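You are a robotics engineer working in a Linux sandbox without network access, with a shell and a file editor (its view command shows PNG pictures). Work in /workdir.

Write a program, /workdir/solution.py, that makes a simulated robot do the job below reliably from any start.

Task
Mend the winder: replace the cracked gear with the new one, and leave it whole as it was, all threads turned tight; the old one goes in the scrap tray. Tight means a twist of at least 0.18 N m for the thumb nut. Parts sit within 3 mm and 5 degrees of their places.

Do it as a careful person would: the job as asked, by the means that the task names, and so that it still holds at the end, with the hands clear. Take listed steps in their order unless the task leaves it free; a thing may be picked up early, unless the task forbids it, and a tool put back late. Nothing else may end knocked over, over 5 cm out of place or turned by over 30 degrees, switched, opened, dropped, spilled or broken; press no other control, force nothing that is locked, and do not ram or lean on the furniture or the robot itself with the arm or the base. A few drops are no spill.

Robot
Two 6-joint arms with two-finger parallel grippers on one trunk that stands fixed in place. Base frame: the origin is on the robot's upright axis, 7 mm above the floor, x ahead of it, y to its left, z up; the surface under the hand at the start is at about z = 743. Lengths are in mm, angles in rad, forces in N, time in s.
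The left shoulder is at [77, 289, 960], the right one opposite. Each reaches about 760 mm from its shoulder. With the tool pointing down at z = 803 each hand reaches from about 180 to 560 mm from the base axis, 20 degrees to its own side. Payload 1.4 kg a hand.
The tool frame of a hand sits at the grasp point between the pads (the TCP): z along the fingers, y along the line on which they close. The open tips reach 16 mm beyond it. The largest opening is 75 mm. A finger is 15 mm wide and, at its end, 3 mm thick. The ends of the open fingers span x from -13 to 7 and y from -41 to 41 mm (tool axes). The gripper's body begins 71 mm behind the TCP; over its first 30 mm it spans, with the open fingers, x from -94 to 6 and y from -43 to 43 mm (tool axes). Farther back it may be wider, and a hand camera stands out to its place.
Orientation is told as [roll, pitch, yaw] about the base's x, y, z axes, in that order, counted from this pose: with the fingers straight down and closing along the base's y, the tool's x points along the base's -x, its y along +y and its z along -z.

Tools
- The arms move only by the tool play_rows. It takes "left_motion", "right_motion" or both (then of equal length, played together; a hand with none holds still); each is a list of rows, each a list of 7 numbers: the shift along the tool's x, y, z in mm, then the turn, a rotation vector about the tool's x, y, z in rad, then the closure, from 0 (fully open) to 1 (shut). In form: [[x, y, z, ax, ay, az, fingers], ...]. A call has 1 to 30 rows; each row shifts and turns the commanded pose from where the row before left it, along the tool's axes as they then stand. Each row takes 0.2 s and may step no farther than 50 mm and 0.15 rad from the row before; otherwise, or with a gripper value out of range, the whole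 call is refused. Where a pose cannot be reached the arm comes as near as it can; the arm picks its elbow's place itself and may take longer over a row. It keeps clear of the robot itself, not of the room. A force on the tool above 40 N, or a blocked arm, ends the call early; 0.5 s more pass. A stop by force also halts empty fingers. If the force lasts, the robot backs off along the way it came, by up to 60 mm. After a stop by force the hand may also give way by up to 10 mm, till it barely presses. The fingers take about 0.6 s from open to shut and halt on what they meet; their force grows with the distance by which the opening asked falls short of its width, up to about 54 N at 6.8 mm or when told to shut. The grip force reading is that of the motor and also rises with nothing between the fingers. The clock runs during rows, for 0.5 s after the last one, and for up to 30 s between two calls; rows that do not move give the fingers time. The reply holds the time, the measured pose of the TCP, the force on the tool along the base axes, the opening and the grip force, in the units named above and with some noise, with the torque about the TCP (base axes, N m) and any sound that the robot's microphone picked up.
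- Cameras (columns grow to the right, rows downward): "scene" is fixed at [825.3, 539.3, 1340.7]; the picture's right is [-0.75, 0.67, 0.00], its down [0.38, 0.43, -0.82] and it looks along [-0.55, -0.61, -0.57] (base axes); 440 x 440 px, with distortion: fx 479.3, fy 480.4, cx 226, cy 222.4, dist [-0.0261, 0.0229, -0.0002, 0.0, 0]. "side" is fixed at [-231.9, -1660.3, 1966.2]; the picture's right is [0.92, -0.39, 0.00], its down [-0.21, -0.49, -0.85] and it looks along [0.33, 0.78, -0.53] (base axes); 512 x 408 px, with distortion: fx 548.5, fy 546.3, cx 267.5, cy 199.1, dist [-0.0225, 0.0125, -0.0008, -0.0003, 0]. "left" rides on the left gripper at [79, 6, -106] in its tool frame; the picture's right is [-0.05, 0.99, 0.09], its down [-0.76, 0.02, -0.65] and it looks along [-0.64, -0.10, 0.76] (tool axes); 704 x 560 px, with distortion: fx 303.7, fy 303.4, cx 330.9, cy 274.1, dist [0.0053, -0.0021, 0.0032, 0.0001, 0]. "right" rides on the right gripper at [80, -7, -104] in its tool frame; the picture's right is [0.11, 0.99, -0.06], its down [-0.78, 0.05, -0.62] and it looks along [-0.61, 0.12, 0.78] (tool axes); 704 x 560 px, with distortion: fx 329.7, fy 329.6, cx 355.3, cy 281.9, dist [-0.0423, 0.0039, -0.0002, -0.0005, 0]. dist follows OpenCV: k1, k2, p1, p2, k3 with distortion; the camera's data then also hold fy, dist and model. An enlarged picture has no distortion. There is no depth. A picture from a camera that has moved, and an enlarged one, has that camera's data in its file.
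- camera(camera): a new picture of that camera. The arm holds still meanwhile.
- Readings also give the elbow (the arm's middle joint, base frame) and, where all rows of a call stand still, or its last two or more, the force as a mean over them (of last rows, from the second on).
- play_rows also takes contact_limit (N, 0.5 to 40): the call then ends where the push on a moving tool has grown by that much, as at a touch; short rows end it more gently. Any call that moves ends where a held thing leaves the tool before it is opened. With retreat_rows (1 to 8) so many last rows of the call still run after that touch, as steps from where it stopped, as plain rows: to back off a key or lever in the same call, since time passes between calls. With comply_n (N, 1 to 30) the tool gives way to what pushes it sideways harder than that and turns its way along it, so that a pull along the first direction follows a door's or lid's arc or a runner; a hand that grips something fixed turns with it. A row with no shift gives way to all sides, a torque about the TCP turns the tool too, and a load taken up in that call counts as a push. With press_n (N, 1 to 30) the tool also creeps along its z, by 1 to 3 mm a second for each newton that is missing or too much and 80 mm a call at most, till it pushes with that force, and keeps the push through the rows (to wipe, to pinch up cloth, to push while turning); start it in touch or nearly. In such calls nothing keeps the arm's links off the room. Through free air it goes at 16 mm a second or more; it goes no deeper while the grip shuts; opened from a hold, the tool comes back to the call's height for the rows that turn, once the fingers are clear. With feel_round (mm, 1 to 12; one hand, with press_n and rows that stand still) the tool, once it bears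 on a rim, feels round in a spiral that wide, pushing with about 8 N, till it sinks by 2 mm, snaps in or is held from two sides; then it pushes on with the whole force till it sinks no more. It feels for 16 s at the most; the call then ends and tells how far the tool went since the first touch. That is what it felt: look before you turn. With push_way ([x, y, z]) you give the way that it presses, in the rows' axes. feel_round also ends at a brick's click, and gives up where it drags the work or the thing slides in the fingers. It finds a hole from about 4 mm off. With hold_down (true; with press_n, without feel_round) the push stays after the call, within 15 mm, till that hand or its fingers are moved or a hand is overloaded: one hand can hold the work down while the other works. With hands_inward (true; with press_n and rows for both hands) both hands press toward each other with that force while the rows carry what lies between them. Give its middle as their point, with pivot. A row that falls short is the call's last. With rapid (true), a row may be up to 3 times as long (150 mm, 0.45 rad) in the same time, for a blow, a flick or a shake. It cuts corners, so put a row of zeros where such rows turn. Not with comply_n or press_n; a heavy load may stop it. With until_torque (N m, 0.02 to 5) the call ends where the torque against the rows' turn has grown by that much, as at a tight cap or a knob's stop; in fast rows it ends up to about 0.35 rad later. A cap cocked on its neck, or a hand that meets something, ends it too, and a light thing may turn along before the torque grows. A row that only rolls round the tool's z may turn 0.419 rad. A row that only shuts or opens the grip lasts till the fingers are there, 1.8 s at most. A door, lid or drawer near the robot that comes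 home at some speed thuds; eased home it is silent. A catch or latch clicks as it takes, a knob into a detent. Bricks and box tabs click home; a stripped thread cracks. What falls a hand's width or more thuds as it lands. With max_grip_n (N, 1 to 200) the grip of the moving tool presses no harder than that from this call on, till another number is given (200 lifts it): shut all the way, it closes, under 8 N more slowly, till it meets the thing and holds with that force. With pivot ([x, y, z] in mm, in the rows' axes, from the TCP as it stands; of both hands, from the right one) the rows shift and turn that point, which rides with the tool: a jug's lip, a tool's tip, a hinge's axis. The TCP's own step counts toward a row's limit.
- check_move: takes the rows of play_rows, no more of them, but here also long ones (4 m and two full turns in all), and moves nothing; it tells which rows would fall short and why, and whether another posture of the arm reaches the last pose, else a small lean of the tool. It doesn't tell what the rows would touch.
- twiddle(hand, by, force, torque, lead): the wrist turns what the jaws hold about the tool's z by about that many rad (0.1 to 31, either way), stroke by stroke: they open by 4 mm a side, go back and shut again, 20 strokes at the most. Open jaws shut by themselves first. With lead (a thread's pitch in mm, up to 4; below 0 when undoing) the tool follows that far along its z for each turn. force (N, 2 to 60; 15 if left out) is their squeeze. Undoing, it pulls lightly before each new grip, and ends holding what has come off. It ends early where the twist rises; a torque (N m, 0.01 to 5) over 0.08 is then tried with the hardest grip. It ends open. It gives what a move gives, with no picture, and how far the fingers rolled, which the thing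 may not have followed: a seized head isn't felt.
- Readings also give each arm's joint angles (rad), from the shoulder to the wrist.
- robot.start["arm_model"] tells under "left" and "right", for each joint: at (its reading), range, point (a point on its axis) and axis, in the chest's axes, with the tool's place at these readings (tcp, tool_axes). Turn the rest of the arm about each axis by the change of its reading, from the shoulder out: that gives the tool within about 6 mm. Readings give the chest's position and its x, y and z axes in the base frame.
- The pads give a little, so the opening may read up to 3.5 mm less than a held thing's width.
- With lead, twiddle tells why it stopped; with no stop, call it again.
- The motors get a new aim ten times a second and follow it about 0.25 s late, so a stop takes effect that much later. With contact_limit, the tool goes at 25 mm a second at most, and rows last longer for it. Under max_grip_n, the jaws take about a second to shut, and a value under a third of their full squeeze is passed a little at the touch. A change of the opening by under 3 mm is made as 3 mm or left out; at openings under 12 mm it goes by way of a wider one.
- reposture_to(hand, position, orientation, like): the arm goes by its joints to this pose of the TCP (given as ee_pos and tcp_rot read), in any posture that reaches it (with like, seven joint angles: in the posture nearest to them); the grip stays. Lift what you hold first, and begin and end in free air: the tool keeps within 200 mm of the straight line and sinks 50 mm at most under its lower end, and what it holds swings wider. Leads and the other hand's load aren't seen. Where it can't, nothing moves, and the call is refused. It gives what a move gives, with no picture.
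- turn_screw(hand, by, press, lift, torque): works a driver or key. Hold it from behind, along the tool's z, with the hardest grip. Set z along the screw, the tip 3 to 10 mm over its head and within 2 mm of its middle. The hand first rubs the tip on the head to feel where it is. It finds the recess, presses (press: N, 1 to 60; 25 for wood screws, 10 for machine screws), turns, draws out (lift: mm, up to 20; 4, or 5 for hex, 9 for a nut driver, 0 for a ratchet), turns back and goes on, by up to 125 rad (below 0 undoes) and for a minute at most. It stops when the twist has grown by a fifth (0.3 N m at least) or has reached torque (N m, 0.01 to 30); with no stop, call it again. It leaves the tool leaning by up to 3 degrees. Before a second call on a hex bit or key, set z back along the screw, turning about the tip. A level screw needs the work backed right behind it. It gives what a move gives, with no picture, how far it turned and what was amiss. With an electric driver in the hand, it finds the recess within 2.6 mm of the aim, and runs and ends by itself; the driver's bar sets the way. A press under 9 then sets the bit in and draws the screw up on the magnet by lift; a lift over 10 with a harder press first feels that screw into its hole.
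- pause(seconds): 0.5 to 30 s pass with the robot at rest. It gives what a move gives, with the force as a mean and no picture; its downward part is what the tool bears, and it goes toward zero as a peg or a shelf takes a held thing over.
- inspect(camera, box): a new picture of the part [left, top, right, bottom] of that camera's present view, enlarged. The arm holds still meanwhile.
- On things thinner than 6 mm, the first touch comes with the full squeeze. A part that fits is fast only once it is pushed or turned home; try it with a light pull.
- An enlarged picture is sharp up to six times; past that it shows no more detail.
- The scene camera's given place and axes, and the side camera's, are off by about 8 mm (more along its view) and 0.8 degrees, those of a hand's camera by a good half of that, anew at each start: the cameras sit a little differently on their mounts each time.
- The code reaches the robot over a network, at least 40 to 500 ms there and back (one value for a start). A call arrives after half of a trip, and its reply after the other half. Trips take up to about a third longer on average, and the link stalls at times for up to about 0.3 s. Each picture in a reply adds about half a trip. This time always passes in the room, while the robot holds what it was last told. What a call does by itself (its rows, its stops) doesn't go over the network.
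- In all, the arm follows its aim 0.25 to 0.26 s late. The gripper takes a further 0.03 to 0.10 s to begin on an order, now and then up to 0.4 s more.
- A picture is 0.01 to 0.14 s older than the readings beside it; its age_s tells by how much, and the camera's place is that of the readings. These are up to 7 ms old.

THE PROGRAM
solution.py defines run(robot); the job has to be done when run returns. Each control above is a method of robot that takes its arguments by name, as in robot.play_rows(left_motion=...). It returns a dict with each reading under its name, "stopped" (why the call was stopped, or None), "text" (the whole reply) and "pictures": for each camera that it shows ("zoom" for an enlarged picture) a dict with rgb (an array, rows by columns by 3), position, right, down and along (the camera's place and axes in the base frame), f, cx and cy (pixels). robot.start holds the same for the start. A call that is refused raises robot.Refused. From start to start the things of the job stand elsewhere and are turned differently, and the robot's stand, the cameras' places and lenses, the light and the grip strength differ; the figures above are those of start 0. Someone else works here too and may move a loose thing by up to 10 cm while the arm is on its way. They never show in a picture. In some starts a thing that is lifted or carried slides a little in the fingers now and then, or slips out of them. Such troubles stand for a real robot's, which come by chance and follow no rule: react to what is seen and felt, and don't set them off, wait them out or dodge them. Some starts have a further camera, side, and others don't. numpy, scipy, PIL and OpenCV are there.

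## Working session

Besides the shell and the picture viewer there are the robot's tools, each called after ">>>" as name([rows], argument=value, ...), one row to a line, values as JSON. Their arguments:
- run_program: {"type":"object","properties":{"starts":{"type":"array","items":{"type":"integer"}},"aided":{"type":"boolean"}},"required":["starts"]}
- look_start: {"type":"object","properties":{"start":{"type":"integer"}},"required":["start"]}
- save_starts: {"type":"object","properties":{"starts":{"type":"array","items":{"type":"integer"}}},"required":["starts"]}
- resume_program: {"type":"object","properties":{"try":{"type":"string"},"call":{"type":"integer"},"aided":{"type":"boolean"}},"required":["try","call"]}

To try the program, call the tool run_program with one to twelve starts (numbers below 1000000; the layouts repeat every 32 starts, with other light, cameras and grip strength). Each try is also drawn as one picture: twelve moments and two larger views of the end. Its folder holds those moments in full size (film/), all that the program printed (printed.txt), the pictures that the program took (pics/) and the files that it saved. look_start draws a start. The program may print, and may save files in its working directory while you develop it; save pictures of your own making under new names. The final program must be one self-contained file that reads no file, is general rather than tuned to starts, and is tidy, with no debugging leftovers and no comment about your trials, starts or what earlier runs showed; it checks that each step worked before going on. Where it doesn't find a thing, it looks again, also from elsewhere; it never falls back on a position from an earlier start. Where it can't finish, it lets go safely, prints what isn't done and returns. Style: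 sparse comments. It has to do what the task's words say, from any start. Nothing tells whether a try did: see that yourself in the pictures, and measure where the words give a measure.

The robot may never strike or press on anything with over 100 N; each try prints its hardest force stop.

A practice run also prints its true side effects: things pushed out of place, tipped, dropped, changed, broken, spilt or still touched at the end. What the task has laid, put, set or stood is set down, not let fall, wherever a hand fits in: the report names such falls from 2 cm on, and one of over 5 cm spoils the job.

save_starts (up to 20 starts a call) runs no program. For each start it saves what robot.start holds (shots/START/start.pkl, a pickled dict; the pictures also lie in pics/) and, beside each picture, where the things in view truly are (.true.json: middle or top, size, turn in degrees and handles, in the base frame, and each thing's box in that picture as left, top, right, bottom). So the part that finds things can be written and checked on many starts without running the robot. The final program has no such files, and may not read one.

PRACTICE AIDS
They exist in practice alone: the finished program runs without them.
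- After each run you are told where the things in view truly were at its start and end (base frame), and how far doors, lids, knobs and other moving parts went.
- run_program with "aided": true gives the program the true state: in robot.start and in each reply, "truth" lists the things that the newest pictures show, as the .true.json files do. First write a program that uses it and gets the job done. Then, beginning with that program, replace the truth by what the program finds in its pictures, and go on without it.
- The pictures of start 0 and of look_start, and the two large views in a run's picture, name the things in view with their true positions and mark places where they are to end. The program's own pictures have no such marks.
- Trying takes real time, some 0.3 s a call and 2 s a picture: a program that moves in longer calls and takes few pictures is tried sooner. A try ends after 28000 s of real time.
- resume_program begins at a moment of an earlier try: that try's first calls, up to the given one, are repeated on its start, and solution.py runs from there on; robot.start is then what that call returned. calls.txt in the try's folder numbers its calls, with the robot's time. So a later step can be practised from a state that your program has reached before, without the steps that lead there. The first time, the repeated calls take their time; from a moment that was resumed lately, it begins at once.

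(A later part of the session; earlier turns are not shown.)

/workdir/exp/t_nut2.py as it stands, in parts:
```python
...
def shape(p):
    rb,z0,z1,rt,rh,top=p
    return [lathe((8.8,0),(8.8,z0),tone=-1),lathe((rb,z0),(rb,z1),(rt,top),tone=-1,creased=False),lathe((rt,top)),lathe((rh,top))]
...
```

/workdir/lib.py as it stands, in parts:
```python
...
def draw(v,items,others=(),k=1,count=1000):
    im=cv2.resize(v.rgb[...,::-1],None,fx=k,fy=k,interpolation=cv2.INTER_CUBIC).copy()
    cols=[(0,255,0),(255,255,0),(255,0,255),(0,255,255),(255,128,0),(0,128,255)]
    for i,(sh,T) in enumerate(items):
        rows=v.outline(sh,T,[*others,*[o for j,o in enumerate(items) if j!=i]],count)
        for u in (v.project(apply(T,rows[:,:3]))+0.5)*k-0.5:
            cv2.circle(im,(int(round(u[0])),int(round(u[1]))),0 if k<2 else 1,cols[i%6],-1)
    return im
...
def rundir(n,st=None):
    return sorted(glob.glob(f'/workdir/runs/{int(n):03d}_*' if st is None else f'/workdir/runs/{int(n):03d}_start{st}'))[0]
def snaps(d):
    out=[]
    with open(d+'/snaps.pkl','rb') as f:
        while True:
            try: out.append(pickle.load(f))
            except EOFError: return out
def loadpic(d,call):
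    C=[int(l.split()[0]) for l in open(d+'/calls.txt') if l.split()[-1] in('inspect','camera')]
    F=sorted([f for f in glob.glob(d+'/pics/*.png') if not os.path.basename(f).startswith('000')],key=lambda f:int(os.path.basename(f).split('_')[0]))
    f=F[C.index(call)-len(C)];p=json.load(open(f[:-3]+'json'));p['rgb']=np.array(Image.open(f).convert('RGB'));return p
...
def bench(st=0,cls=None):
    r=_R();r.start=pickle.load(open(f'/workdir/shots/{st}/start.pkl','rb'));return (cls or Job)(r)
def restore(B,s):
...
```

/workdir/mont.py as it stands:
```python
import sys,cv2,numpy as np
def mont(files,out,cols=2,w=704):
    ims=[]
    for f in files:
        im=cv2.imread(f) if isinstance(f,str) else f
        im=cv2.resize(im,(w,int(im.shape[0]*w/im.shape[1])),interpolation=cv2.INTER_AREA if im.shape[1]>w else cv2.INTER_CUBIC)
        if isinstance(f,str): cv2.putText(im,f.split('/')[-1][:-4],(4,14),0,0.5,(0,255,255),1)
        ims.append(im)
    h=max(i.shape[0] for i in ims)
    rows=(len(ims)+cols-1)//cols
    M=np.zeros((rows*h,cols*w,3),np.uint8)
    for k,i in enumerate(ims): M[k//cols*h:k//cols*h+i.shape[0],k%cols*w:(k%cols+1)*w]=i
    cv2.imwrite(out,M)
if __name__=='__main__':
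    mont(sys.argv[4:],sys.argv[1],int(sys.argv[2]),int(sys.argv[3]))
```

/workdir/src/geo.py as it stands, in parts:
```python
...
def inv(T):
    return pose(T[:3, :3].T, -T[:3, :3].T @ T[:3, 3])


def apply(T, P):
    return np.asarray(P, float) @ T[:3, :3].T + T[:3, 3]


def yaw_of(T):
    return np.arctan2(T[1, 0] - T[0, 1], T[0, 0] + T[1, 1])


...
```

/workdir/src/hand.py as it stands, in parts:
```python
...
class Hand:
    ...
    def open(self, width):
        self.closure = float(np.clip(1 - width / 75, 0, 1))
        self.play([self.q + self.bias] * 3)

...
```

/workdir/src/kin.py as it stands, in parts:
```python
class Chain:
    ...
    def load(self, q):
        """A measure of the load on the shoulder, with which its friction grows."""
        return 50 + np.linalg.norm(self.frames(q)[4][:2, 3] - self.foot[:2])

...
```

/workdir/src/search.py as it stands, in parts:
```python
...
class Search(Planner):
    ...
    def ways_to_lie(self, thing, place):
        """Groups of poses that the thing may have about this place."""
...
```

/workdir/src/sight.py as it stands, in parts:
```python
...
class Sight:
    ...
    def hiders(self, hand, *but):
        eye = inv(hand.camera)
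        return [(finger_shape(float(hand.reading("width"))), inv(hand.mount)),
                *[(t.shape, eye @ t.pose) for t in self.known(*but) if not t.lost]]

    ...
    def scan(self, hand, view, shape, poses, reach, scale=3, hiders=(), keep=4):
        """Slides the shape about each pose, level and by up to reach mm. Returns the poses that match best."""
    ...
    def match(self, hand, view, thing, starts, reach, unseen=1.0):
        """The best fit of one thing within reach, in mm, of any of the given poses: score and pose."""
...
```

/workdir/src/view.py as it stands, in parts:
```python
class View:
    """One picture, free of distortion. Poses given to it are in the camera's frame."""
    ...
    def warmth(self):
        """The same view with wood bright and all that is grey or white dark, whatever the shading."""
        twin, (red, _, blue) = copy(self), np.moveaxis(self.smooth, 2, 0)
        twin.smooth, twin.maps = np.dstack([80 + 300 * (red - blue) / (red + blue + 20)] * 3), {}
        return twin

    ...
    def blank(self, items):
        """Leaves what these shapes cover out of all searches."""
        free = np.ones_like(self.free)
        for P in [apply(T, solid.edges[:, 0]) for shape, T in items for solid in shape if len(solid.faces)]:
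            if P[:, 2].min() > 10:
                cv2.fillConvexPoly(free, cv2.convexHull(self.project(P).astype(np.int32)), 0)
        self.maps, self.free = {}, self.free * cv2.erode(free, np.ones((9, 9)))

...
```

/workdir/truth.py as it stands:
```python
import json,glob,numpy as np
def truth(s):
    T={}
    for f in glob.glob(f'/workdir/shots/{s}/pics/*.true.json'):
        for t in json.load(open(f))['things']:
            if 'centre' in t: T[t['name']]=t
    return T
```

```bash
cd /workdir && cat src/shapes.py src/dev.py exp/full.py; cat /tmp/t14.py /tmp/t15.py; cat sub.py; cat sum.sh
```

```text
WHEEL_X, GEAR_X, STUD_X, PIN_X = -27.0, 55.0, -102.0, 104.0
TRAY_FLOOR = 4.0
SMALL_FLANK = [(17.2, 2.6), (21.0, 2.0), (23.7, 0.8)]


def drive_hub():
    return [lathe((10.5, 10), (10.5, 21.8)), Solid((square(6.9), 21.8), (square(6.9), 31.7), (square(5.95), 33)),
            lathe((4.25, 33))]


def base_shape():
    plate = Solid((rounded(120, 68, 15.5), 3), (rounded(120, 68, 15.5), 16), (rounded(118, 66, 13.5), 18))
    pillars = [lathe((8.5, 18), (8.5, 33), x=x) for x in (STUD_X, PIN_X)]
    washers = [lathe((8, 18), (8, 20), x=GEAR_X)]
    axles = [lathe((3.9, 20), (3.9, 50.5), (2.9, 52), x=x) for x in (WHEEL_X, GEAR_X)]
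    pin = lathe((4.6, 33), (4.6, 41.5), (3.3, 44.6), x=PIN_X)
    stud = lathe((3.95, 33), (3.95, 47.5), (2.8, 49.7), x=STUD_X)
    guide = [lathe((1.4, 18), (1.4, 78), x=106, y=54), lathe((7, 78), (7, 91), x=106, y=54, drawn=False)]
    return [plate, *pillars, *washers, *axles, pin, stud, *guide]


def wheel_shape():
    return [prism(toothed(40, [(56.3, 2.65), (60.0, 2.08), (62.8, 0.9)]), 0, 10), *drive_hub()]


def gear_shape():
    return [prism(toothed(14, SMALL_FLANK, 0.5), 0, 10), *drive_hub()]


def bridge_shape():
    holes = [lathe((r, 8), x=x) for x, r in ((WHEEL_X, 11.2), (GEAR_X, 11.2), (STUD_X, 4.6), (PIN_X, 5.3))]
    face = rect(-116, 116, -19, 19)
    # Its sides mirror what lies beside them, so only the top is looked for.
    return [Solid((face, 8)), *holes, prism(face, 0, 8, drawn=False), Solid((rect(-110, 110, 0, 0.1), 4), drawn=False)]


def cone_shape():
    return [lathe((28.1, 0), (28.1, 4)), lathe((22, 4), (17.6, 84), (16.1, 87.2)), Solid((rect(-16, 16, -0.8, 0.8), 87.4))]


def crank_shape():
    return [lathe((15, 0), (15, 12), (14, 13), tone=-1), prism(rect(-7, 7, -41.7, 29), 3.5, 11.7, tone=-1),
            lathe((12, 4), (12, 17), (9, 20), y=29, tone=-1), Solid((square(7.35), 13)),
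            lathe((6, 12), (8, 19.7), (8, 36), (5.5, 40), y=-34)]


def nut_shape():
    return [lathe((9, 0), (9, 8.5), tone=-1), lathe((14, 8.5), (14, 18.5), (13.2, 20), tone=-1, creased=False),
            lathe((13.2, 20)), lathe((4.35, 20))]


def tray_shape():
    rim = prism(rounded(64.5, 49.5, 10), 27, 27.2, tone=-1, creased=False)
    rim.faces = rim.faces[:0]
    walls = [rect(-63, -61, -44, 44), rect(61, 63, -44, 44), rect(-59, 59, -48, -46), rect(-59, 59, 46, 48)]
    return [rim, prism(rounded(62, 47, 9), 0, TRAY_FLOOR - 1, drawn=False), *[prism(w, 0, 26, drawn=False) for w in walls]]


def finger_shape(opening):
    levels = [(-61, -89, 3.7, 29.3), (-36, -55, 2.2, 17.7), (-11.6, -30.8, 0.75, 7.8), (16, -7.2, 0.1, 2.95)]
    fingers = [Solid(*[(rect(back, 5.1, *sorted(s * (opening / 2 + np.array([inner, outer])))), z)
                       for z, back, inner, outer in levels], tone=-1, creased=False) for s in (1, -1)]
    return [*fingers, prism(rect(-120, 8, -90, 90), -100, -54, drawn=False)]


def leaflet_shape():
    card = Solid((rect(-210, 210, 0, 0.1), 0), (rect(-210, 210, 135, 135.1), 265), tone=1)
    card.faces = card.faces[:0]
    return [card, *[prism(rect(-215, 215, y - 6, 193), 0, 1.95 * y, drawn=False) for y in range(3, 136, 6)]]


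def winder_sketch():
    return [prism(rounded(120, 68, 15.5, 3), 3, 17), lathe((60, 29), (60, 30), x=WHEEL_X),
            prism(rect(-116, 116, -19, 19), 33, 41), lathe((22, 46), (17.5, 128), x=GEAR_X),
            lathe((13.2, 46), (13.2, 61), x=STUD_X)]


import pickle, time, os
np.set_printoptions(precision=2, suppress=True, linewidth=200)
DEG = np.array([1, 1, 1, 57.3, 57.3, 57.3])
LOG = open('log.txt', 'w')
ST = dict(call=0, truth={}, t0=time.time())
def log(*a): print(' '.join(' '.join(map(str, (f"[{ST['call']}]", *a))).split()).replace('[ ', '['), file=LOG, flush=True)
def d6(D): return np.r_[D[:3, 3], np.degrees(rotvec(D))]
NAMES = {'winder': 'wool winder base', 'bridge': 'gear bridge', 'cone': 'winding cone'}
class Spy:
    def __init__(s, r):
        s.r = r; s.start = r.start; s.Refused = r.Refused; s.note(r.start)
    def note(s, rep):
        for t in rep.get('truth') or []:
            if 'centre' in t: ST['truth'][t['name']] = dict(t, call=ST['call'])
    def __getattr__(s, name):
        def f(**k):
            ST['call'] += 1
            rep = getattr(s.r, name)(**k); s.note(rep); ST['t'] = rep.get('t', ST.get('t'))
            for p in (rep.get('pictures') or {}).values(): ST['pic'] = p
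            extra = [l for l in rep['text'].split('\n') if l and not l.startswith(('t:', 'left_', 'right_', 'chest', 'left joints allow', 'right joints allow'))]
            if any('left the tool' in l for l in extra): log('SLIP', ST['t'])
            if extra and name not in ('inspect', 'camera'): log('   TEXT', name, extra)
            return rep
        return f
def true_pose(name):
    t = ST['truth'][NAMES.get(name, name)]
    return at(*t['centre'][:2], t['foot_top_z'][0], np.radians(t['yaw']))
def rel_str(job, thing, old=False):
    P = inv(job.base.pose) @ thing.pose
    s = f"{P[:3, 3].round(1)} y{np.degrees(yaw_of(P)):.1f} t{np.degrees(tilt_of(P)):.1f}"
    t = ST['truth'].get(NAMES.get(thing.name, thing.name))
    if t and (old or t['call'] == ST['call']) and 'wool winder base' in ST['truth']:
        Q = inv(true_pose('winder')) @ true_pose(thing.name) @ at(y=-97 * (thing.name == 'leaflet')) if thing is not job.base else true_pose('winder')
        s += f" TRUE {Q[:3, 3].round().astype(int)} y{np.degrees(yaw_of(Q)):.0f} t{t['tilt']}"
    return s
def pstr(T): return f"{T[:3, 3].round(1)} yaw {np.degrees(yaw_of(T)):.1f} tilt {np.degrees(tilt_of(T)):.1f}"
def snap(job, hand, tag=''):
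    with open('snaps.pkl', 'ab') as f:
        pickle.dump(dict(call=ST['call'], tag=tag, side=hand.side, camera=hand.camera, mount=hand.mount, width=float(hand.reading('width')),
                         q=hand.q, errors=hand.errors, cov=hand.cov, held=hand.held and hand.held.name, grip=hand.grip,
                         poses={t.name: t.pose for t in job.known()}, seated=[t.name for t in job.known() if t.seated],
                         flags={t.name: (t.lost, t.askew, t.fallen) for t in job.things}, truth={k: v for k, v in ST['truth'].items()}), f)
def wrap_method(cls, name, after):
    old = getattr(cls, name)
    def f(self, *a, **k):
        r = old(self, *a, **k); after(self, r, *a, **k); return r
    setattr(cls, name, f)
def _look(self, r, hand, thing, *a, **k):
    snap(self, hand, thing.name)
    log('LOOK', hand.side, thing.name, r, ST.pop('w', ''), ST.pop('m', ''), rel_str(self, thing))
wrap_method(Sight, 'look', _look)
def _mw(self, r, hand, view, point, doubt):
    c = hand.camera
    ST['w'] = f"W {r[0]:.2f} {(gap(c @ inv(r[1]) @ inv(c) @ pose(p=point), pose(p=point)) * DEG).round(1)}"
wrap_method(Sight, 'match_winder', _mw)
def _m(self, r, hand, view, thing, starts, *a, **k): ST['m'] = f"M {r[0]:.2f} {(gap(r[1], starts[0]) * DEG).round(1)}"
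wrap_method(Sight, 'match', _m)
def _r(self, r, hand, thing, place): snap(self, hand, 'rec ' + thing.name); log('REC', thing.name, r, apply(inv(self.base.pose), place).round(), ST.pop('m', '')[:6], round(time.time() - ST['t0']))
wrap_method(Search, 'recognise', _r)
def checkpoint(job, tag):
    st = dict(call=ST['call'], truth=ST['truth'], extra={k: v for k, v in job.__dict__.items() if isinstance(v, (np.ndarray, float, int))},
              hands=[{k: (v.name if k == 'held' and v else v) for k, v in h.__dict__.items() if k not in ('robot', 'reply', 'chain', 'lens')} for h in job.hands],
              chains=[h.chain.__dict__ for h in job.hands], lens=[dict(f=h.lens.f, cx=h.lens.c[0], cy=h.lens.c[1], right=[1, 0, 0], down=[0, 1, 0], along=[0, 0, 1], position=[0, 0, 0]) for h in job.hands],
              things={t.name: (t.pose, t.seated, t.lost, t.askew, t.fallen) for t in job.things})
    pickle.dump(st, open(f"ck_{ST['call']}.pkl", 'wb')); log('CHECKPOINT', tag, round(time.time() - ST['t0']), ST.get('t'))
def resume(robot):
    import base64, zlib
    st = pickle.loads(zlib.decompress(base64.b64decode(STATE))); ST['call'], ST['truth'] = st['call'], st['truth']
    def init(self, robot, side):
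        i = side == 'right'; self.__dict__.update(st['hands'][i]); self.robot, self.reply = robot, robot.start
        self.chain = Chain.__new__(Chain); self.chain.__dict__.update(st['chains'][i]); self.lens = View(dict(st['lens'][i], rgb=np.zeros((560, 704, 3))))
    Hand.__init__ = init
    job = Job(Spy(robot)); job.__dict__.update(st['extra'])
    rep = job.robot.pause(seconds=0.5)
    for t in job.things:
        t.pose, t.seated, t.lost, t.askew, t.fallen = (*st['things'][t.name], False, False)[:5]
        for h in job.hands:
            h.reply = rep
            if h.held == t.name: h.held = t
    return job
import traceback
def run(robot):
    job = resume(robot) if 'STATE' in globals() else Job(Spy(robot))
    try:
        for k, (name, *step) in enumerate(job.steps()):
            if k < getattr(job, 'done', 0): continue
            job.persist(*step); job.done = k + 1; checkpoint(job, name)
        log('ALL DONE')
    except Exception: log('FAILED', traceback.format_exc()[-500:])
from lib import *
import re
out=[];ims=[]
for d in sorted(glob.glob('/workdir/runs/02[4-9]_*')+glob.glob('/workdir/runs/03*')):
    if not os.path.exists(d+'/log.txt'): continue
    st=int(d.split('start')[-1]);B=None
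    for l in open(d+'/log.txt'):
        m=re.match(r'\[(\d+)\] recognise scrap tray ([\d.]+)',l)
        if m:
            c=int(m[1]);B=B or bench(st%32);s=[s for s in snaps(d) if s['call']>=c][0];h=restore(B,s)
            if float(m[2])<.62: out.append(f'({st}:{m[2]})');continue
            v=View(loadpic(d,c));P=np.array([[(x,y,10) for x in range(-50,51,10) for y in range(-30,31,10)]])
            r,g,b=v.colours(v.project(apply(inv(h.camera)@B.tray.pose,P)))[0].T
            out.append(f'{st}:{m[2][1:]}/{100*np.median((g-r)/(g+r+20)):.0f}')
print(' '.join(out))
d=rundir(31,207);B=bench(15)
mont([overlay(d,s,B) for s in snaps(d) if s['call'] in (24,26)]+[overlay(rundir(31,205),s,B) for s in snaps(rundir(31,205)) if 503<=s['call']<=512][:2],'/tmp/m.png',4,450)
from lib import *
d=rundir(31,207);B=bench(15)
s=[s for s in snaps(d) if s['call']==24][0];h=restore(B,s)
print(d6(inv(B.base.pose)@B.leaflet.pose)); t=s['truth']['leaflet'];print(apply(inv(B.base.pose),t['centre']))
place=apply(B.base.pose,(-279,157,0));ims=[]
for bl in (1,0):
    v=View(loadpic(d,24))
    v.blank(B.hiders(h,B.tray,*[B.leaflet][bl:]))
    print(B.best_match(h,v,B.tray,B.ways_to_lie(B.tray,place),35,.3)[0])
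    if bl: ims.append((v.rgb[...,::-1]*(.4+.6*v.free[...,None])).astype(np.uint8))
d=rundir(31,205)
mont(ims+[np.ascontiguousarray(loadpic(d,c)['rgb'][...,::-1]) for c in (502,508,509)],'/tmp/m.png',4,450)
def sub(f,a,b):
    f='/workdir/'+f;s=open(f).read();assert s.count(a)==1,(f,a,s.count(a));open(f,'w').write(s.replace(a,b))
def between(f,a,z,b):
    "replace from a up to (not including) z; z=None: to the end"
    f='/workdir/'+f;s=open(f).read();assert s.count(a)==1,(f,a,s.count(a));i=s.index(a);j=len(s) if z is None else s.index(z,i+len(a));open(f,'w').write(s[:i]+b+s[j:])
#!/bin/bash
# sum.sh run : one short report per start
for d in /workdir/runs/$(printf %03d $1)_*; do echo "== $(basename $d): $(grep CHECKPOINT $d/log.txt | tail -1 | cut -c1-80)"; grep -E "MISHAP|ALL DONE|upright" $d/log.txt | cut -c1-120 | head -${2:-8}; grep FAILED $d/log.txt | tail -c 130; done
```

```bash
cd /workdir && cat lib.py; cat show.py; ls runs | tail -30
```

```text
import pickle,glob,time,sys,os
for _f in ['geo','kin','mesh','view','shapes','hand','things','sight','plan','search','job']:
    if os.path.exists(f'/workdir/src/{_f}.py'): exec(compile(open(f'/workdir/src/{_f}.py').read(),f'/workdir/src/{_f}.py','exec'))
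from mont import mont
log=rel_str=lambda *a:None
DEG=np.array([1,1,1,57.3,57.3,57.3])
from truth import truth
np.set_printoptions(precision=2, suppress=True, linewidth=200)
def wframe(T):
    b=T['wool winder base']; return at(*b['centre'][:2],b['foot_top_z'][0],np.radians(b['yaw']))
def draw(v,items,others=(),k=1,count=1000):
    im=cv2.resize(v.rgb[...,::-1],None,fx=k,fy=k,interpolation=cv2.INTER_CUBIC).copy()
    cols=[(0,255,0),(255,255,0),(255,0,255),(0,255,255),(255,128,0),(0,128,255)]
    for i,(sh,T) in enumerate(items):
        rows=v.outline(sh,T,[*others,*[o for j,o in enumerate(items) if j!=i]],count)
        for u in (v.project(apply(T,rows[:,:3]))+0.5)*k-0.5:
            cv2.circle(im,(int(round(u[0])),int(round(u[1]))),0 if k<2 else 1,cols[i%6],-1)
    return im
def d6(D): return np.r_[D[:3,3],np.degrees(rotvec(D))]
import json
from PIL import Image
def rundir(n,st=None):
    return sorted(glob.glob(f'/workdir/runs/{int(n):03d}_*' if st is None else f'/workdir/runs/{int(n):03d}_start{st}'))[0]
def snaps(d):
    out=[]
    with open(d+'/snaps.pkl','rb') as f:
        while True:
            try: out.append(pickle.load(f))
            except EOFError: return out
def loadpic(d,call):
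    C=[int(l.split()[0]) for l in open(d+'/calls.txt') if l.split()[-1] in('inspect','camera')]
    F=sorted([f for f in glob.glob(d+'/pics/*.png') if not os.path.basename(f).startswith('000')],key=lambda f:int(os.path.basename(f).split('_')[0]))
    f=F[C.index(call)-len(C)];p=json.load(open(f[:-3]+'json'));p['rgb']=np.array(Image.open(f).convert('RGB'));return p
class _R: pass
def bench(st=0,cls=None):
    r=_R();r.start=pickle.load(open(f'/workdir/shots/{st}/start.pkl','rb'));return (cls or Job)(r)
def restore(B,s):
    h=B.hands[s['side']=='right']
    for o in B.hands: o.held=None
    h.mount,h.q,h.errors,h.cov,h.grip=s['mount'],s['q'],s['errors'].copy(),s['cov'].copy(),s['grip'];h.reply={h.side+'_width':s['width']}
    for t in B.things:
        t.pose=s['poses'].get(t.name);t.seated=t.name in s['seated']
        t.lost,t.askew,t.fallen=s.get('flags',{}).get(t.name,(False,)*3)
        if t.name==s['held']: h.held=t
    return h
def overlay(d,s,B,k=1):
    v=View(loadpic(d,s['call']));eye=inv(s['camera'])
    items=[(t.shape,eye@s['poses'][t.name]) for t in B.things if t.name in s['poses'] and any(x.drawn for x in t.shape)]+[(finger_shape(s['width']),inv(s['mount']))]
    im=draw(v,items,k=k,count=250);cv2.putText(im,f"{s['call']} {s['tag']}",(5,20),0,.7,(0,255,255),2);return im
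def from_ck(n,st,last=True):
    "bench restored from a run's last checkpoint and last snaps"
    d=rundir(n,st);B=bench(st%32);f=max(glob.glob(d+'/ck_*.pkl'),key=lambda f:int(f.split('_')[-1][:-4]));c=pickle.load(open(f,'rb'))
    B.__dict__.update(c['extra'])
    for h,x,ch in zip(B.hands,c['hands'],c['chains']): h.__dict__.update(x);h.held=None;h.chain.__dict__.update(ch)
    for s in snaps(d):
        if last is True or s['call']<=last: restore(B,s)
    return B
def plan_map(B,extra=()):
    im=np.dstack([B.top*100+B.bare*100]*3).astype(np.uint8)
    for t in B.known():
        for u in Terrain.cells(apply(t.pose,t.points)): im[u[1],u[0]]=(0,0,255)
    for P in extra:
        for u in Terrain.cells(P): im[u[1],u[0]]=(0,255,0)
    for h in B.hands: cv2.circle(im,tuple(int(x) for x in Terrain.cells(h.chain.foot)),5,(255,0,0),-1)
    return np.ascontiguousarray(im[100:800,0:450].transpose(1,0,2)[::-1,::-1])
# show.py run[:start] cols width [raw] calls...  -> /tmp/m.png
from lib import *
a=sys.argv[1:];d=rundir(*a[0].split(':'));raw='raw' in a;calls=[int(x) for x in a[3:] if x!='raw'];B=bench()
C=[int(l.split()[0]) for l in open(d+'/calls.txt') if l.split()[-1] in('inspect','camera')]
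S={s['call']:s for s in snaps(d)} if not raw or not calls else {}
def plain(c):
    im=loadpic(d,c)['rgb'][...,::-1].copy();cv2.putText(im,str(c),(5,20),0,.7,(0,255,255),2);return im
mont([plain(c) if raw or c not in S else overlay(d,S[c],B) for c in calls or S if c in C],'/tmp/m.png',int(a[1]),int(a[2]))
028_start172
028_start175
029_start164
029_start171
029_start192
029_start193
029_start194
029_start195
029_start197
029_start198
029_start199
029_start200
029_start202
029_start206
030_start171
030_start193
030_start198
030_start206
031_start196
031_start201
031_start203
031_start204
031_start205
031_start207
031_start225
031_start227
031_start230
031_start231
031_start234
031_start235
```

```bash
cd /workdir && grep -v LEARN runs/031_start205/log.txt | awk -F'[][]' '$2>=486 && $2<=530' | cut -c1-230 | head -60
```

```text
[486] LOOK left thumb nut True W 0.78 [1. 0.7 0.1 0. -0.1 0.2] M 0.61 [-0.1 0.1 -1.1 -0.2 0.3 2.9] [-102. 0. 41.9] y0.0 t0.0 TRUE [-102 0 42] y165 t0
[486] reach miss [0.21 1.56 0.67 0.26 0.23 0.38]
[486] NUT HEIGHT 0.9057697415962593
[488] turn -3.2 True [-2.99 -3.41 -0.94] 3.09 [0.1 -0.01 0.07] [1.8 -4.7 0.7]
[490] turn 3.18 True [4.23 1.03 -1.74] -3.106 [0.01 0.04 -0.05] [2. -1.8 0.1]
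[491] LOOK left thumb nut True W 0.79 [0.2 -0.1 0.4 0.1 -0.3 -0.1] M 0.62 [-0.7 -0.5 0.4 -0.3 0.3 0.9] [-102. 0. 42.3] y0.0 t0.0 TRUE [-102 0 42] y-17 t0
[491] reach miss [1.76 -0.11 -3.36 0.39 0.41 -0.44]
[494] LOOK left thumb nut True W 0.78 [1.3 0.7 -0.2 -0. -0.2 0.1] M 0.63 [-0.7 -0.4 0. -0.1 0.2 3.4] [-102. 0. 42.3] y0.0 t0.0 TRUE [-102 0 42] y-17 t0
[494] reach miss [2.06 1.01 0.47 -0.01 -0.14 -0.02]
[494] NUT HEIGHT 1.2983100269308352
[496] turn -3.2 True [-5.96 -5.3 -1.05] 3.09 [-0.01 -0.04 0.02] [0.9 -1.9 0.9]
[498] turn 3.19 True [5.44 6.59 -2.59] -3.094 [-0.04 0.01 -0.01] [-0.6 1.2 -0.9]
[499] LOOK left thumb nut True W 0.78 [0.5 -0.9 0.2 0. -0.3 -0. ] M 0.58 [-0.1 0.1 -1.6 -0.3 0.4 -1.5] [-102. 0. 40.7] y0.0 t0.0 TRUE [-102 0 41] y161 t0
[499] reach miss [2.32 3.05 -1.47 0.82 0.12 -0.11]
[502] LOOK left thumb nut True W 0.79 [0.2 0.5 0.1 0.1 -0.1 0.1] M 0.59 [-0. 0.1 -0.2 -0.3 0.4 -3.7] [-102. 0. 40.6] y0.0 t0.0 TRUE [-102 0 41] y161 t0
[502] reach miss [0.6 1.63 -1.21 0.13 -0.07 0.46]
[502] NUT HEIGHT -0.412460756406972
[504] SLIP 1288.6
[504] TEXT play_rows ['stopped in row 19 (left hand): the held thing left the tool; the commanded pose is now the measured one']
[504] turn -3.2 False [-2.51 -21.91 -2.64] -2.41 [0.07 -0.02 -0.02] [-0.4 -0.3 -0.3]
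[507] turn 1.1 True [4.49 5.49 -3.33] 0.983 [0.1 -0.08 -0.98] [2.8 -7.1 0.7]
[509] MISHAP the winder isn't where it was
[510] SLIP 1299.5
[510] TEXT play_rows ['stopped in row 7 (left hand): the held thing left the tool; the commanded pose is now the measured one']
[515] LOOK right winder False W 0.24 [5.7 3.2 2.2 -1.7 0.4 -0.3] [0. 0. 0.] y0.0 t0.0 TRUE [391 -113 753] y-64 t0
[517] LOOK right winder False W 0.41 [-1.2 0.7 -0.1 -0.3 -0.2 0.9] [0. 0. 0.] y0.0 t0.0 TRUE [391 -113 753] y-64 t0
[518] LOOK right winder True W 0.75 [-0. -0.1 0.7 -0. -0. 0. ] [0. 0. 0.] y0.0 t0.0 TRUE [391 -113 753] y-64 t0
[521] LOOK left scrap tray True M 0.81 [-0. -1.6 -2.1 -0.5 -0.3 -0.1] [-256.9 -4. -0.4] y175.4 t0.1 TRUE [-257 -4 0] y-4 t0
[522] LOOK left cracked gear True M 0.55 [1.6 -3. -1.9 -0.2 -0.1 -0.3] [-256.5 -0.3 4.5] y40.5 t0.2 TRUE [-258 2 4] y41 t0
[525] LOOK left thumb nut True W 0.77 [-0.6 -0.7 -0.1 0.1 -0.4 0.4] M 0.63 [0. 0.2 -0.3 -0.1 0.1 -0.1] [-102. 0. 40.3] y0.0 t0.0 TRUE [-102 1 41] y112 t0
[525] reach miss [-0.39 -1.09 28.39 -0.18 -0.01 0.87]
[528] LOOK left thumb nut True W 0.78 [-0.7 -0. 0.1 0.1 -0.3 0.1] M 0.61 [0.1 0.2 -0. -0.2 0.5 1.1] [-102. 0. 40.3] y0.0 t0.0 TRUE [-102 1 41] y112 t0
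[528] reach miss [0.18 -0.59 0.68 -0.31 0.06 0.66]
[530] TEXT play_rows ['stopped in row 4 (left hand): the torque grew by the amount asked; the commanded pose is now the measured one']
[530] turn -3.2 False [0.14 0.01 -0.66] -0.244 [-0.14 -0.01 -0.12] [3.2 -1.1 -0.2]
```

```bash
cd /workdir && for d in runs/02[1-9]* runs/03*; do grep -v LEARN $d/log.txt 2>/dev/null | grep -A2 "SLIP" | grep " turn " | sed "s|^|$(basename $d) |" | cut -c1-170; done | head -20; grep -h " stroke " runs/029*/log.txt runs/031*/log.txt | awk '{printf "%s %.1f %.1f %.1f; ", $3,$4,$5,$6}'
```

```text
021_start33 [357] turn -3.2 False [20.35 -2.59 -1.34] -2.142 [-0.01 -0.01 -0.06] [1.4 0.4 -1.1]
026_start106 [464] turn -3.2 False [10.99 -15.83 -1.12] -1.655 [-0.09 -0.02 -0.1 ] [-5.7 5.4 -1.2]
031_start205 [504] turn -3.2 False [-2.51 -21.91 -2.64] -2.41 [0.07 -0.02 -0.02] [-0.4 -0.3 -0.3]
left -1.6 1.6 0.0; left -1.3 1.2 0.6; left -1.6 1.6 0.0; right -1.6 1.6 0.0; left -1.6 1.6 0.0; left -1.6 1.6 0.0; left -1.6 1.6 0.2; left -1.6 1.6 0.0; left -1.6 1.6 0.0; left -1.6 1.6 0.1; left -1.6 1.6 0.0; left -1.6 1.6 0.1; left -1.6 1.6 0.0; left -1.6 1.6 0.0; left -1.6 1.6 0.0; left -1.6 1.6 0.0; left -1.6 1.6 0.0; left -1.6 1.6 0.0; right -1.6 1.6 0.0; left -1.6 1.6 0.0; left -1.6 1.6 0.0; left -1.6 1.6 0.0; left -1.6 1.6 0.0; left -1.6 1.6 0.0; 
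```

```bash
cd /workdir && grep -v LEARN runs/021_start33/log.txt | awk -F'[][]' '$2>=352 && $2<=380' | grep -E "turn|TRUE|TEXT|MISHAP" | sed -E 's/W [0-9.]+ \[[^]]*\]//; s/M [0-9.]+ \[[^]]*\]//' | cut -c1-150 | head -20; echo; grep -v LEARN runs/026_start106/log.txt | awk -F'[][]' '$2>=460 && $2<=490' | grep -E "turn|TRUE|TEXT|MISHAP" | sed -E 's/W [0-9.]+ \[[^]]*\]//; s/M [0-9.]+ \[[^]]*\]//' | cut -c1-150 | head -20; echo; grep -h " turn -" runs/029*/log.txt runs/031*/log.txt | awk -F'[][]' '{split($4,a," "); printf "%d ", sqrt(a[1]^2+a[2]^2)}'; echo; grep -h " turn [0-9]" runs/031*/log.txt | awk -F'[][]' '{split($4,a," "); printf "%d/%d ", sqrt(a[1]^2+a[2]^2), a[3]}'
```

```text
[352] turn 3.19 True [2.55 -1.02 -0.37] -3.1 [-0.04 -0.01 -0.04] [2.4 0.4 -0.9]
[353] LOOK right thumb nut True   [-102. 0. 41.4] y0.0 t0.0 TRUE [-103 -1 41] y158 t0
[355] LOOK right thumb nut True   [-102. 0. 41.4] y0.0 t0.0 TRUE [-103 -1 41] y158 t0
[357] TEXT play_rows ['stopped in row 18 (right hand): the held thing left the tool; the commanded pose is now the measured one']
[357] turn -3.2 False [20.35 -2.59 -1.34] -2.142 [-0.01 -0.01 -0.06] [1.4 0.4 -1.1]
[360] turn 2.14 True [-27.59 19.57 -1.04] 2.132 [-0.06 0.03 -0.02] [2.3 2. -0.7]
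[361] LOOK right thumb nut True   [-102. 0. 41.6] y0.0 t0.0 TRUE [-102 -1 41] y121 t0
[363] LOOK right thumb nut True   [-102. 0. 41.3] y0.0 t0.0 TRUE [-102 -1 41] y121 t0

[461] turn 3.2 True [1.62 2.37 -2.69] -3.089 [-0.04 0.04 0. ] [1.4 -0.3 -0.9]
[462] LOOK left thumb nut True   [-102. 0. 41.] y0.0 t0.0 TRUE [-102 0 41] y136 t0
[464] TEXT play_rows ['stopped in row 16 (left hand): the held thing left the tool; the commanded pose is now the measured one']
[464] turn -3.2 False [10.99 -15.83 -1.12] -1.655 [-0.09 -0.02 -0.1 ] [-5.7 5.4 -1.2]
[467] turn 0.32 True [-0.49 1.45 -2.49] 0.335 [-0.02 0. 0.02] [1. -0.9 0. ]
[468] LOOK left thumb nut True   [-102. 0. 40.8] y0.0 t0.0 TRUE [-101 0 41] y104 t0
[470] LOOK left thumb nut True   [-102. 0. 40.5] y0.0 t0.0 TRUE [-101 0 41] y104 t0
[472] LOOK left thumb nut True   [-102. 0. 40.6] y0.0 t0.0 TRUE [-101 0 41] y104 t0
[474] LOOK left thumb nut True   [-102. 0. 40.6] y0.0 t0.0 TRUE [-101 0 41] y104 t0
[476] LOOK left thumb nut True   [-102. 0. 40.5] y0.0 t0.0 TRUE [-101 0 41] y104 t0
[478] LOOK left thumb nut True   [-102. 0. 40.6] y0.0 t0.0 TRUE [-101 0 41] y104 t0

6 3 5 4 2 2 1 8 2 1 1 13 0 1 1 0 3 0 1 2 2 3 1 4 16 11 13 12 9 11 12 11 9 11 7 13 7 17 11 11 14 16 10 18 12 10 13 16 13 13 12 13 8 2 1 0 3 2 3 3 3 3 4 2 9 2 1 2 0 2 1 0 2 1 4 1 2 1 2 2 4 3 3 2 2 1 5 3 9 1 1 1 2 1 1 4 2 2 0 2 3 0 4 0 4 3 5 2 0 3 6 2 8 0 0 3 1 1 1 2 1 0 0 1 1 1 3 6 2 4 1 7 7 6 8 5 13 0 0 1 1 3 4 1 1 3 3 2 0 3 12 7 4 7 8 8 7 5 6 10 11 6 2 1 0 4 2 3 2 2 2 1 2 1 0 3 1 1 0 4 0 1 4 5 8 0 1 3 3 0 2 5 5 2 2 0 2 5 2 3 2 3 9 5 2 3 4 5 5 3 5 5 4 4 2 4 3 8 10 12 4 5 5 2 0 2 1 0 0 1 1 2 14 14 2 5 5 6 8 8 4 5 3 12 0 1 2 1 1 3 0 3 1 8 1 2 3 3 3 4 6 4 2 2 3 2 3 14 3 1 4 2 0 0 0 1 0 0 1 3 1 3 3 0 5 1 1 0 7 3 4 11 1 0 0 1 3 0 2 1 1 0 1 0 0 5 3 4 4 2 10 9 4 6 2 9 4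 0 3 5 4 5 5 5 6 3 2 1 2 7 2 3 4 5 8 3 9 2 4 10 1 3 1 2 1 2 2 2 2 5 4 1 0 1 3 4 3 4 6 5 1 3 2 1 3 4 2 3 2 3 1 2 2 1 4 8 1 1 4 1 3 1 1 4 4 7 22 0 1 0 2 3 2 3 0 1 2 7 5 2 4 4 2 0 7 5 2 1 8 2 5 11 0 1 1 1 1 2 0 2 0 1 1 2 1 5 3 2 0 2 4 5 8 4 3 12 0 1 1 1 0 4 2 1 3 5 1 1 0 2 4 4 2 0 5 6 3 5 3 7 0 0 1 1 1 1 5 4 4 2 1 1 6 8 6 7 7 4 5 7 4 4 6 5 3 0 0 3 1 0 2 3 0 4 1 1 2 1 0 1 5 2 1 1 4 1 4 9 1 0 3 2 1 3 3 1 4 4 0 1 1 4 4 3 3 5 1 1 1 2 2 8 2 0 0 0 0 2 2 3 3 3 1 0 
0/0 2/0 2/0 2/0 4/0 1/0 1/1 1/0 5/0 2/0 1/0 4/0 1/-4 2/-3 2/-2 0/-1 3/-1 4/-2 2/-1 1/-2 2/-2 2/-1 4/-1 3/0 5/0 3/0 4/0 2/1 0/1 8/1 6/1 2/1 4/0 3/1 5/0 4/0 1/-2 3/-2 5/-3 6/-1 7/0 7/-2 7/-1 9/-1 6/-2 0/3 2/0 5/1 2/1 2/0 4/0 4/0 6/0 3/0 6/0 2/1 2/1 2/0 2/1 3/-1 1/-1 2/-2 2/-1 4/-2 3/-2 2/0 4/0 8/0 2/-2 1/0 3/1 3/0 3/0 1/0 3/0 5/1 5/0 2/0 1/0 1/0 1/0 1/0 3/0 2/0 2/0 2/0 4/0 1/0 1/0 3/1 1/0 2/0 1/0 1/-1 1/0 4/-1 1/-3 3/2 3/0 3/1 8/0 4/-1 8/-2 7/-3 1/2 0/0 3/0 3/1 1/1 3/0 1/1 2/1 1/1 7/1 5/1 4/1 5/1 3/0 3/0 0/0 0/0 5/1 4/1 2/0 1/1 5/1 1/1 0/0 2/0 2/0 3/-2 3/-2 4/-2 2/0 1/0 1/0 2/0 1/0 1/0 3/-1 0/0 5/0 4/1 0/0 0/0 3/1 3/0 4/0 6/1 3/0 0/0 4/0 1/0 3/-1 3/-1 1/-1 1/-1 3/-2 2/-3 2/-2 3/-2 5/-2 4/-2 0/0 4/0 4/0 4/0 1/0 0/0 5/0 4/0 2/0 3/0 3/0 3/0 1/0 1/-1 1/-1 1/-2 2/-1 4/-2 6/-1 7/0 6/-2 2/-2 2/-1 4/1 5/0 4/0 4/1 3/1 2/0 3/0 5/0 3/0 2/1 2/0 4/0 4/-2 2/-1 2/-2 3/-1 3/-1 2/0 4/0 4/-1 4/-2 5/-2 4/-1 1/0 2/0 1/0 1/0 4/1 3/0 1/0 0/1 4/1 0/0 5/1 3/0 1/-2 1/-2 3/-2 4/-2 3/-2 4/-2 7/-1 5/-2 6/-1 6/-2 4/0 1/0 4/0 4/0 3/0 2/0 4/1 1/0 1/1 1/0 1/0 1/0 1/0 2/0 0/0 1/0 0/-1 2/0 3/0 3/0 4/0 3/0 4/-2 1/0 
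```

```bash
cd /workdir && grep -v LEARN runs/031_start207/log.txt | grep -iE "tray" | head -8 | cut -c1-200; ./py show.py 31:207 3 500 raw 23 24 26; python3 -c "
import json,glob
t=json.load(open(glob.glob('shots/15/pics/*scene*.true.json')[0]))
t=t if isinstance(t,list) else t.get('things',t)
for x in t: print(x.get('name'),x.get('size'),x.get('centre'))
" | head -30
```

```text
[22] REC scrap tray False [-132. 2. 0.] M 0.08 47
[24] REC scrap tray False [-279. 157. -0.] M 0.10 52
[26] recognise scrap tray 0.76 False [-303.2 330.2 -4.7] y176.7 t2.2 TRUE [-300 149 0] y2 t0
[26] REC scrap tray True [-292. 259. -0.] M 0.76 56
[233] LOOK left scrap tray True M 0.55 [-3.1 1. -0.7 -0.4 0.6 -0.4] [-304.8 327.3 -5.4] y176.3 t2.6 TRUE [-300 149 0] y2 t0
[251] LOOK left scrap tray False M 0.30 [5.3 3.2 -2.5 -0.8 -0.9 -0.8] [-303.2 330.2 -4.7] y176.7 t2.2
[252] LOOK left scrap tray False M 0.34 [3.9 3.1 -1.9 -0.4 -0.4 -0.9] [-303.2 330.2 -4.7] y176.7 t2.2
[252] MISHAP the scrap tray isn't seen
wool winder base [240.0, 136.0, 91.0] [426.0, -92.0, 805.0]
large gear [125.0, 125.0, 33.0] [420.0, -65.0, 796.0]
new gear [47.0, 47.0, 33.0] [542.0, -261.0, 776.0]
gear bridge [232.0, 38.0, 8.0] [426.0, -92.0, 796.0]
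crank [30.0, 84.0, 40.0] [420.0, -66.0, 821.0]
winding cone [56.0, 56.0, 88.0] [436.0, -146.0, 845.0]
thumb nut [28.0, 28.0, 20.0] [406.0, 8.0, 810.0]
cracked gear [47.0, 41.0, 33.0] [439.0, -145.0, 796.0]
scrap tray [124.0, 94.0] None
scrap tray [130.0, 100.0, 28.0] [515.0, 231.0, 773.0]
leaflet [420.0, 193.0, 265.0] [658.0, -45.0, 892.0]
felt pen [11.0, 11.0, 122.0] [620.0, -373.0, 765.0]
```

View /tmp/m.png

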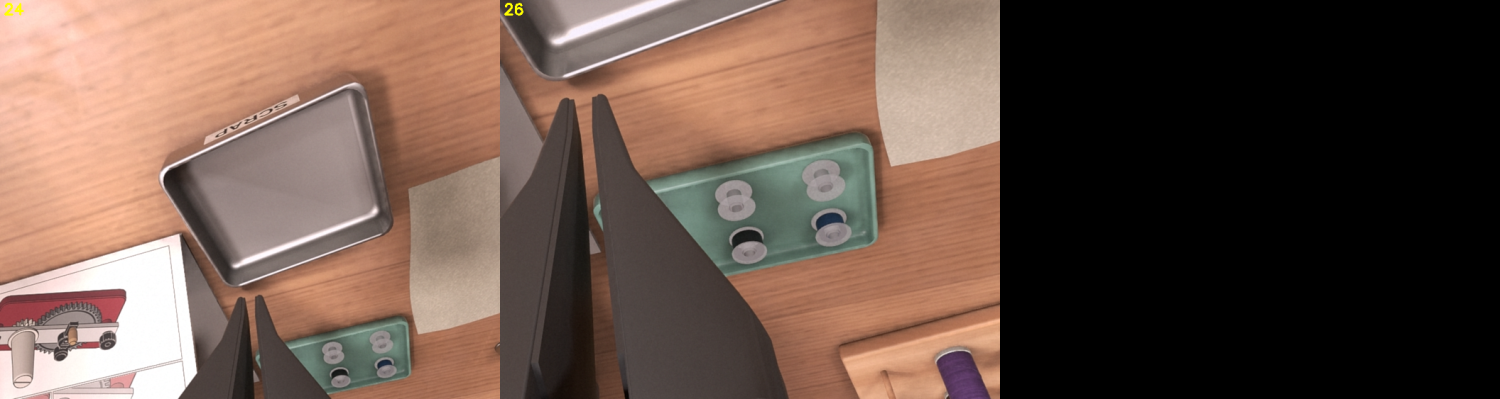

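```bash
cd /workdir && cat > /tmp/t16.py <<'E'
from lib import *
d=rundir(31,207);B=bench(15)
s=[s for s in snaps(d) if s['call']==24][0];h=restore(B,s)
rng=np.random.default_rng(0);ims=[]
v=View(loadpic(d,24));v.blank(B.hiders(h,B.tray))
w=v.warmth()
for k in range(6):
    place=apply(B.base.pose,(-279,157,0))+np.r_[rng.normal(size=2)*(1,15)[k>2],0]
    starts=next(B.ways_to_lie(B.tray,place))
    c=B.scan(h,w,B.tray.shape,starts,35,3,(),8)
    print([ (inv(B.base.pose)@T)[:2,3].round().tolist()+[round(np.degrees(yaw_of(inv(B.base.pose)@T))), round(B.match(h,v,B.tray,[T],4,.3)[0],2)] for T in c[:5]], round(B.match(h,v,B.tray,starts,35,.3)[0],2))
    if k<2:
        w.rgb=w.smooth.clip(0,255).astype(np.uint8)
        ims.append(draw(w,[(B.tray.shape[:1],inv(h.camera)@T) for T in c[:4]]))
mont(ims,'/tmp/m.png',2,600)
E
./py /tmp/t16.py 2>&1 | head -20
```

```text
[[-304.0, 153.0, -179, np.float64(0.86)], [-302.0, 125.0, -179, np.float64(0.1)], [-309.0, 224.0, 173, np.float64(0.08)], [-321.0, 143.0, 95, np.float64(0.03)], [-328.0, 215.0, 80, np.float64(0.01)]] 0.86
[[-304.0, 153.0, -179, np.float64(0.86)], [-302.0, 126.0, -179, np.float64(0.09)], [-321.0, 144.0, 95, np.float64(0.03)], [-309.0, 225.0, 173, np.float64(0.08)], [-328.0, 216.0, 80, np.float64(0.01)]] 0.86
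[[-304.0, 154.0, -179, np.float64(0.86)], [-310.0, 224.0, 173, np.float64(0.08)], [-320.0, 143.0, 95, np.float64(0.03)], [-301.0, 125.0, -179, np.float64(0.09)], [-329.0, 214.0, 80, np.float64(0.01)]] 0.86
[[-303.0, 147.0, -179, np.float64(0.86)], [-322.0, 148.0, 95, np.float64(0.02)], [-311.0, 230.0, 173, np.float64(0.08)], [-323.0, 251.0, 87, np.float64(0.02)], [-326.0, 206.0, 87, np.float64(0.01)]] 0.86
[[-303.0, 150.0, -179, np.float64(0.86)], [-328.0, 212.0, 80, np.float64(0.01)], [-288.0, 140.0, 95, np.float64(0.03)], [-309.0, 221.0, 173, np.float64(0.08)], [-313.0, 127.0, 95, np.float64(0.03)]] 0.86
[[-304.0, 150.0, -179, np.float64(0.86)], [-319.0, 140.0, 95, np.float64(0.03)], [-308.0, 222.0, 173, np.float64(0.08)], [-327.0, 212.0, 80, np.float64(0.01)], [-285.0, 140.0, 95, np.float64(0.03)]] 0.86
```

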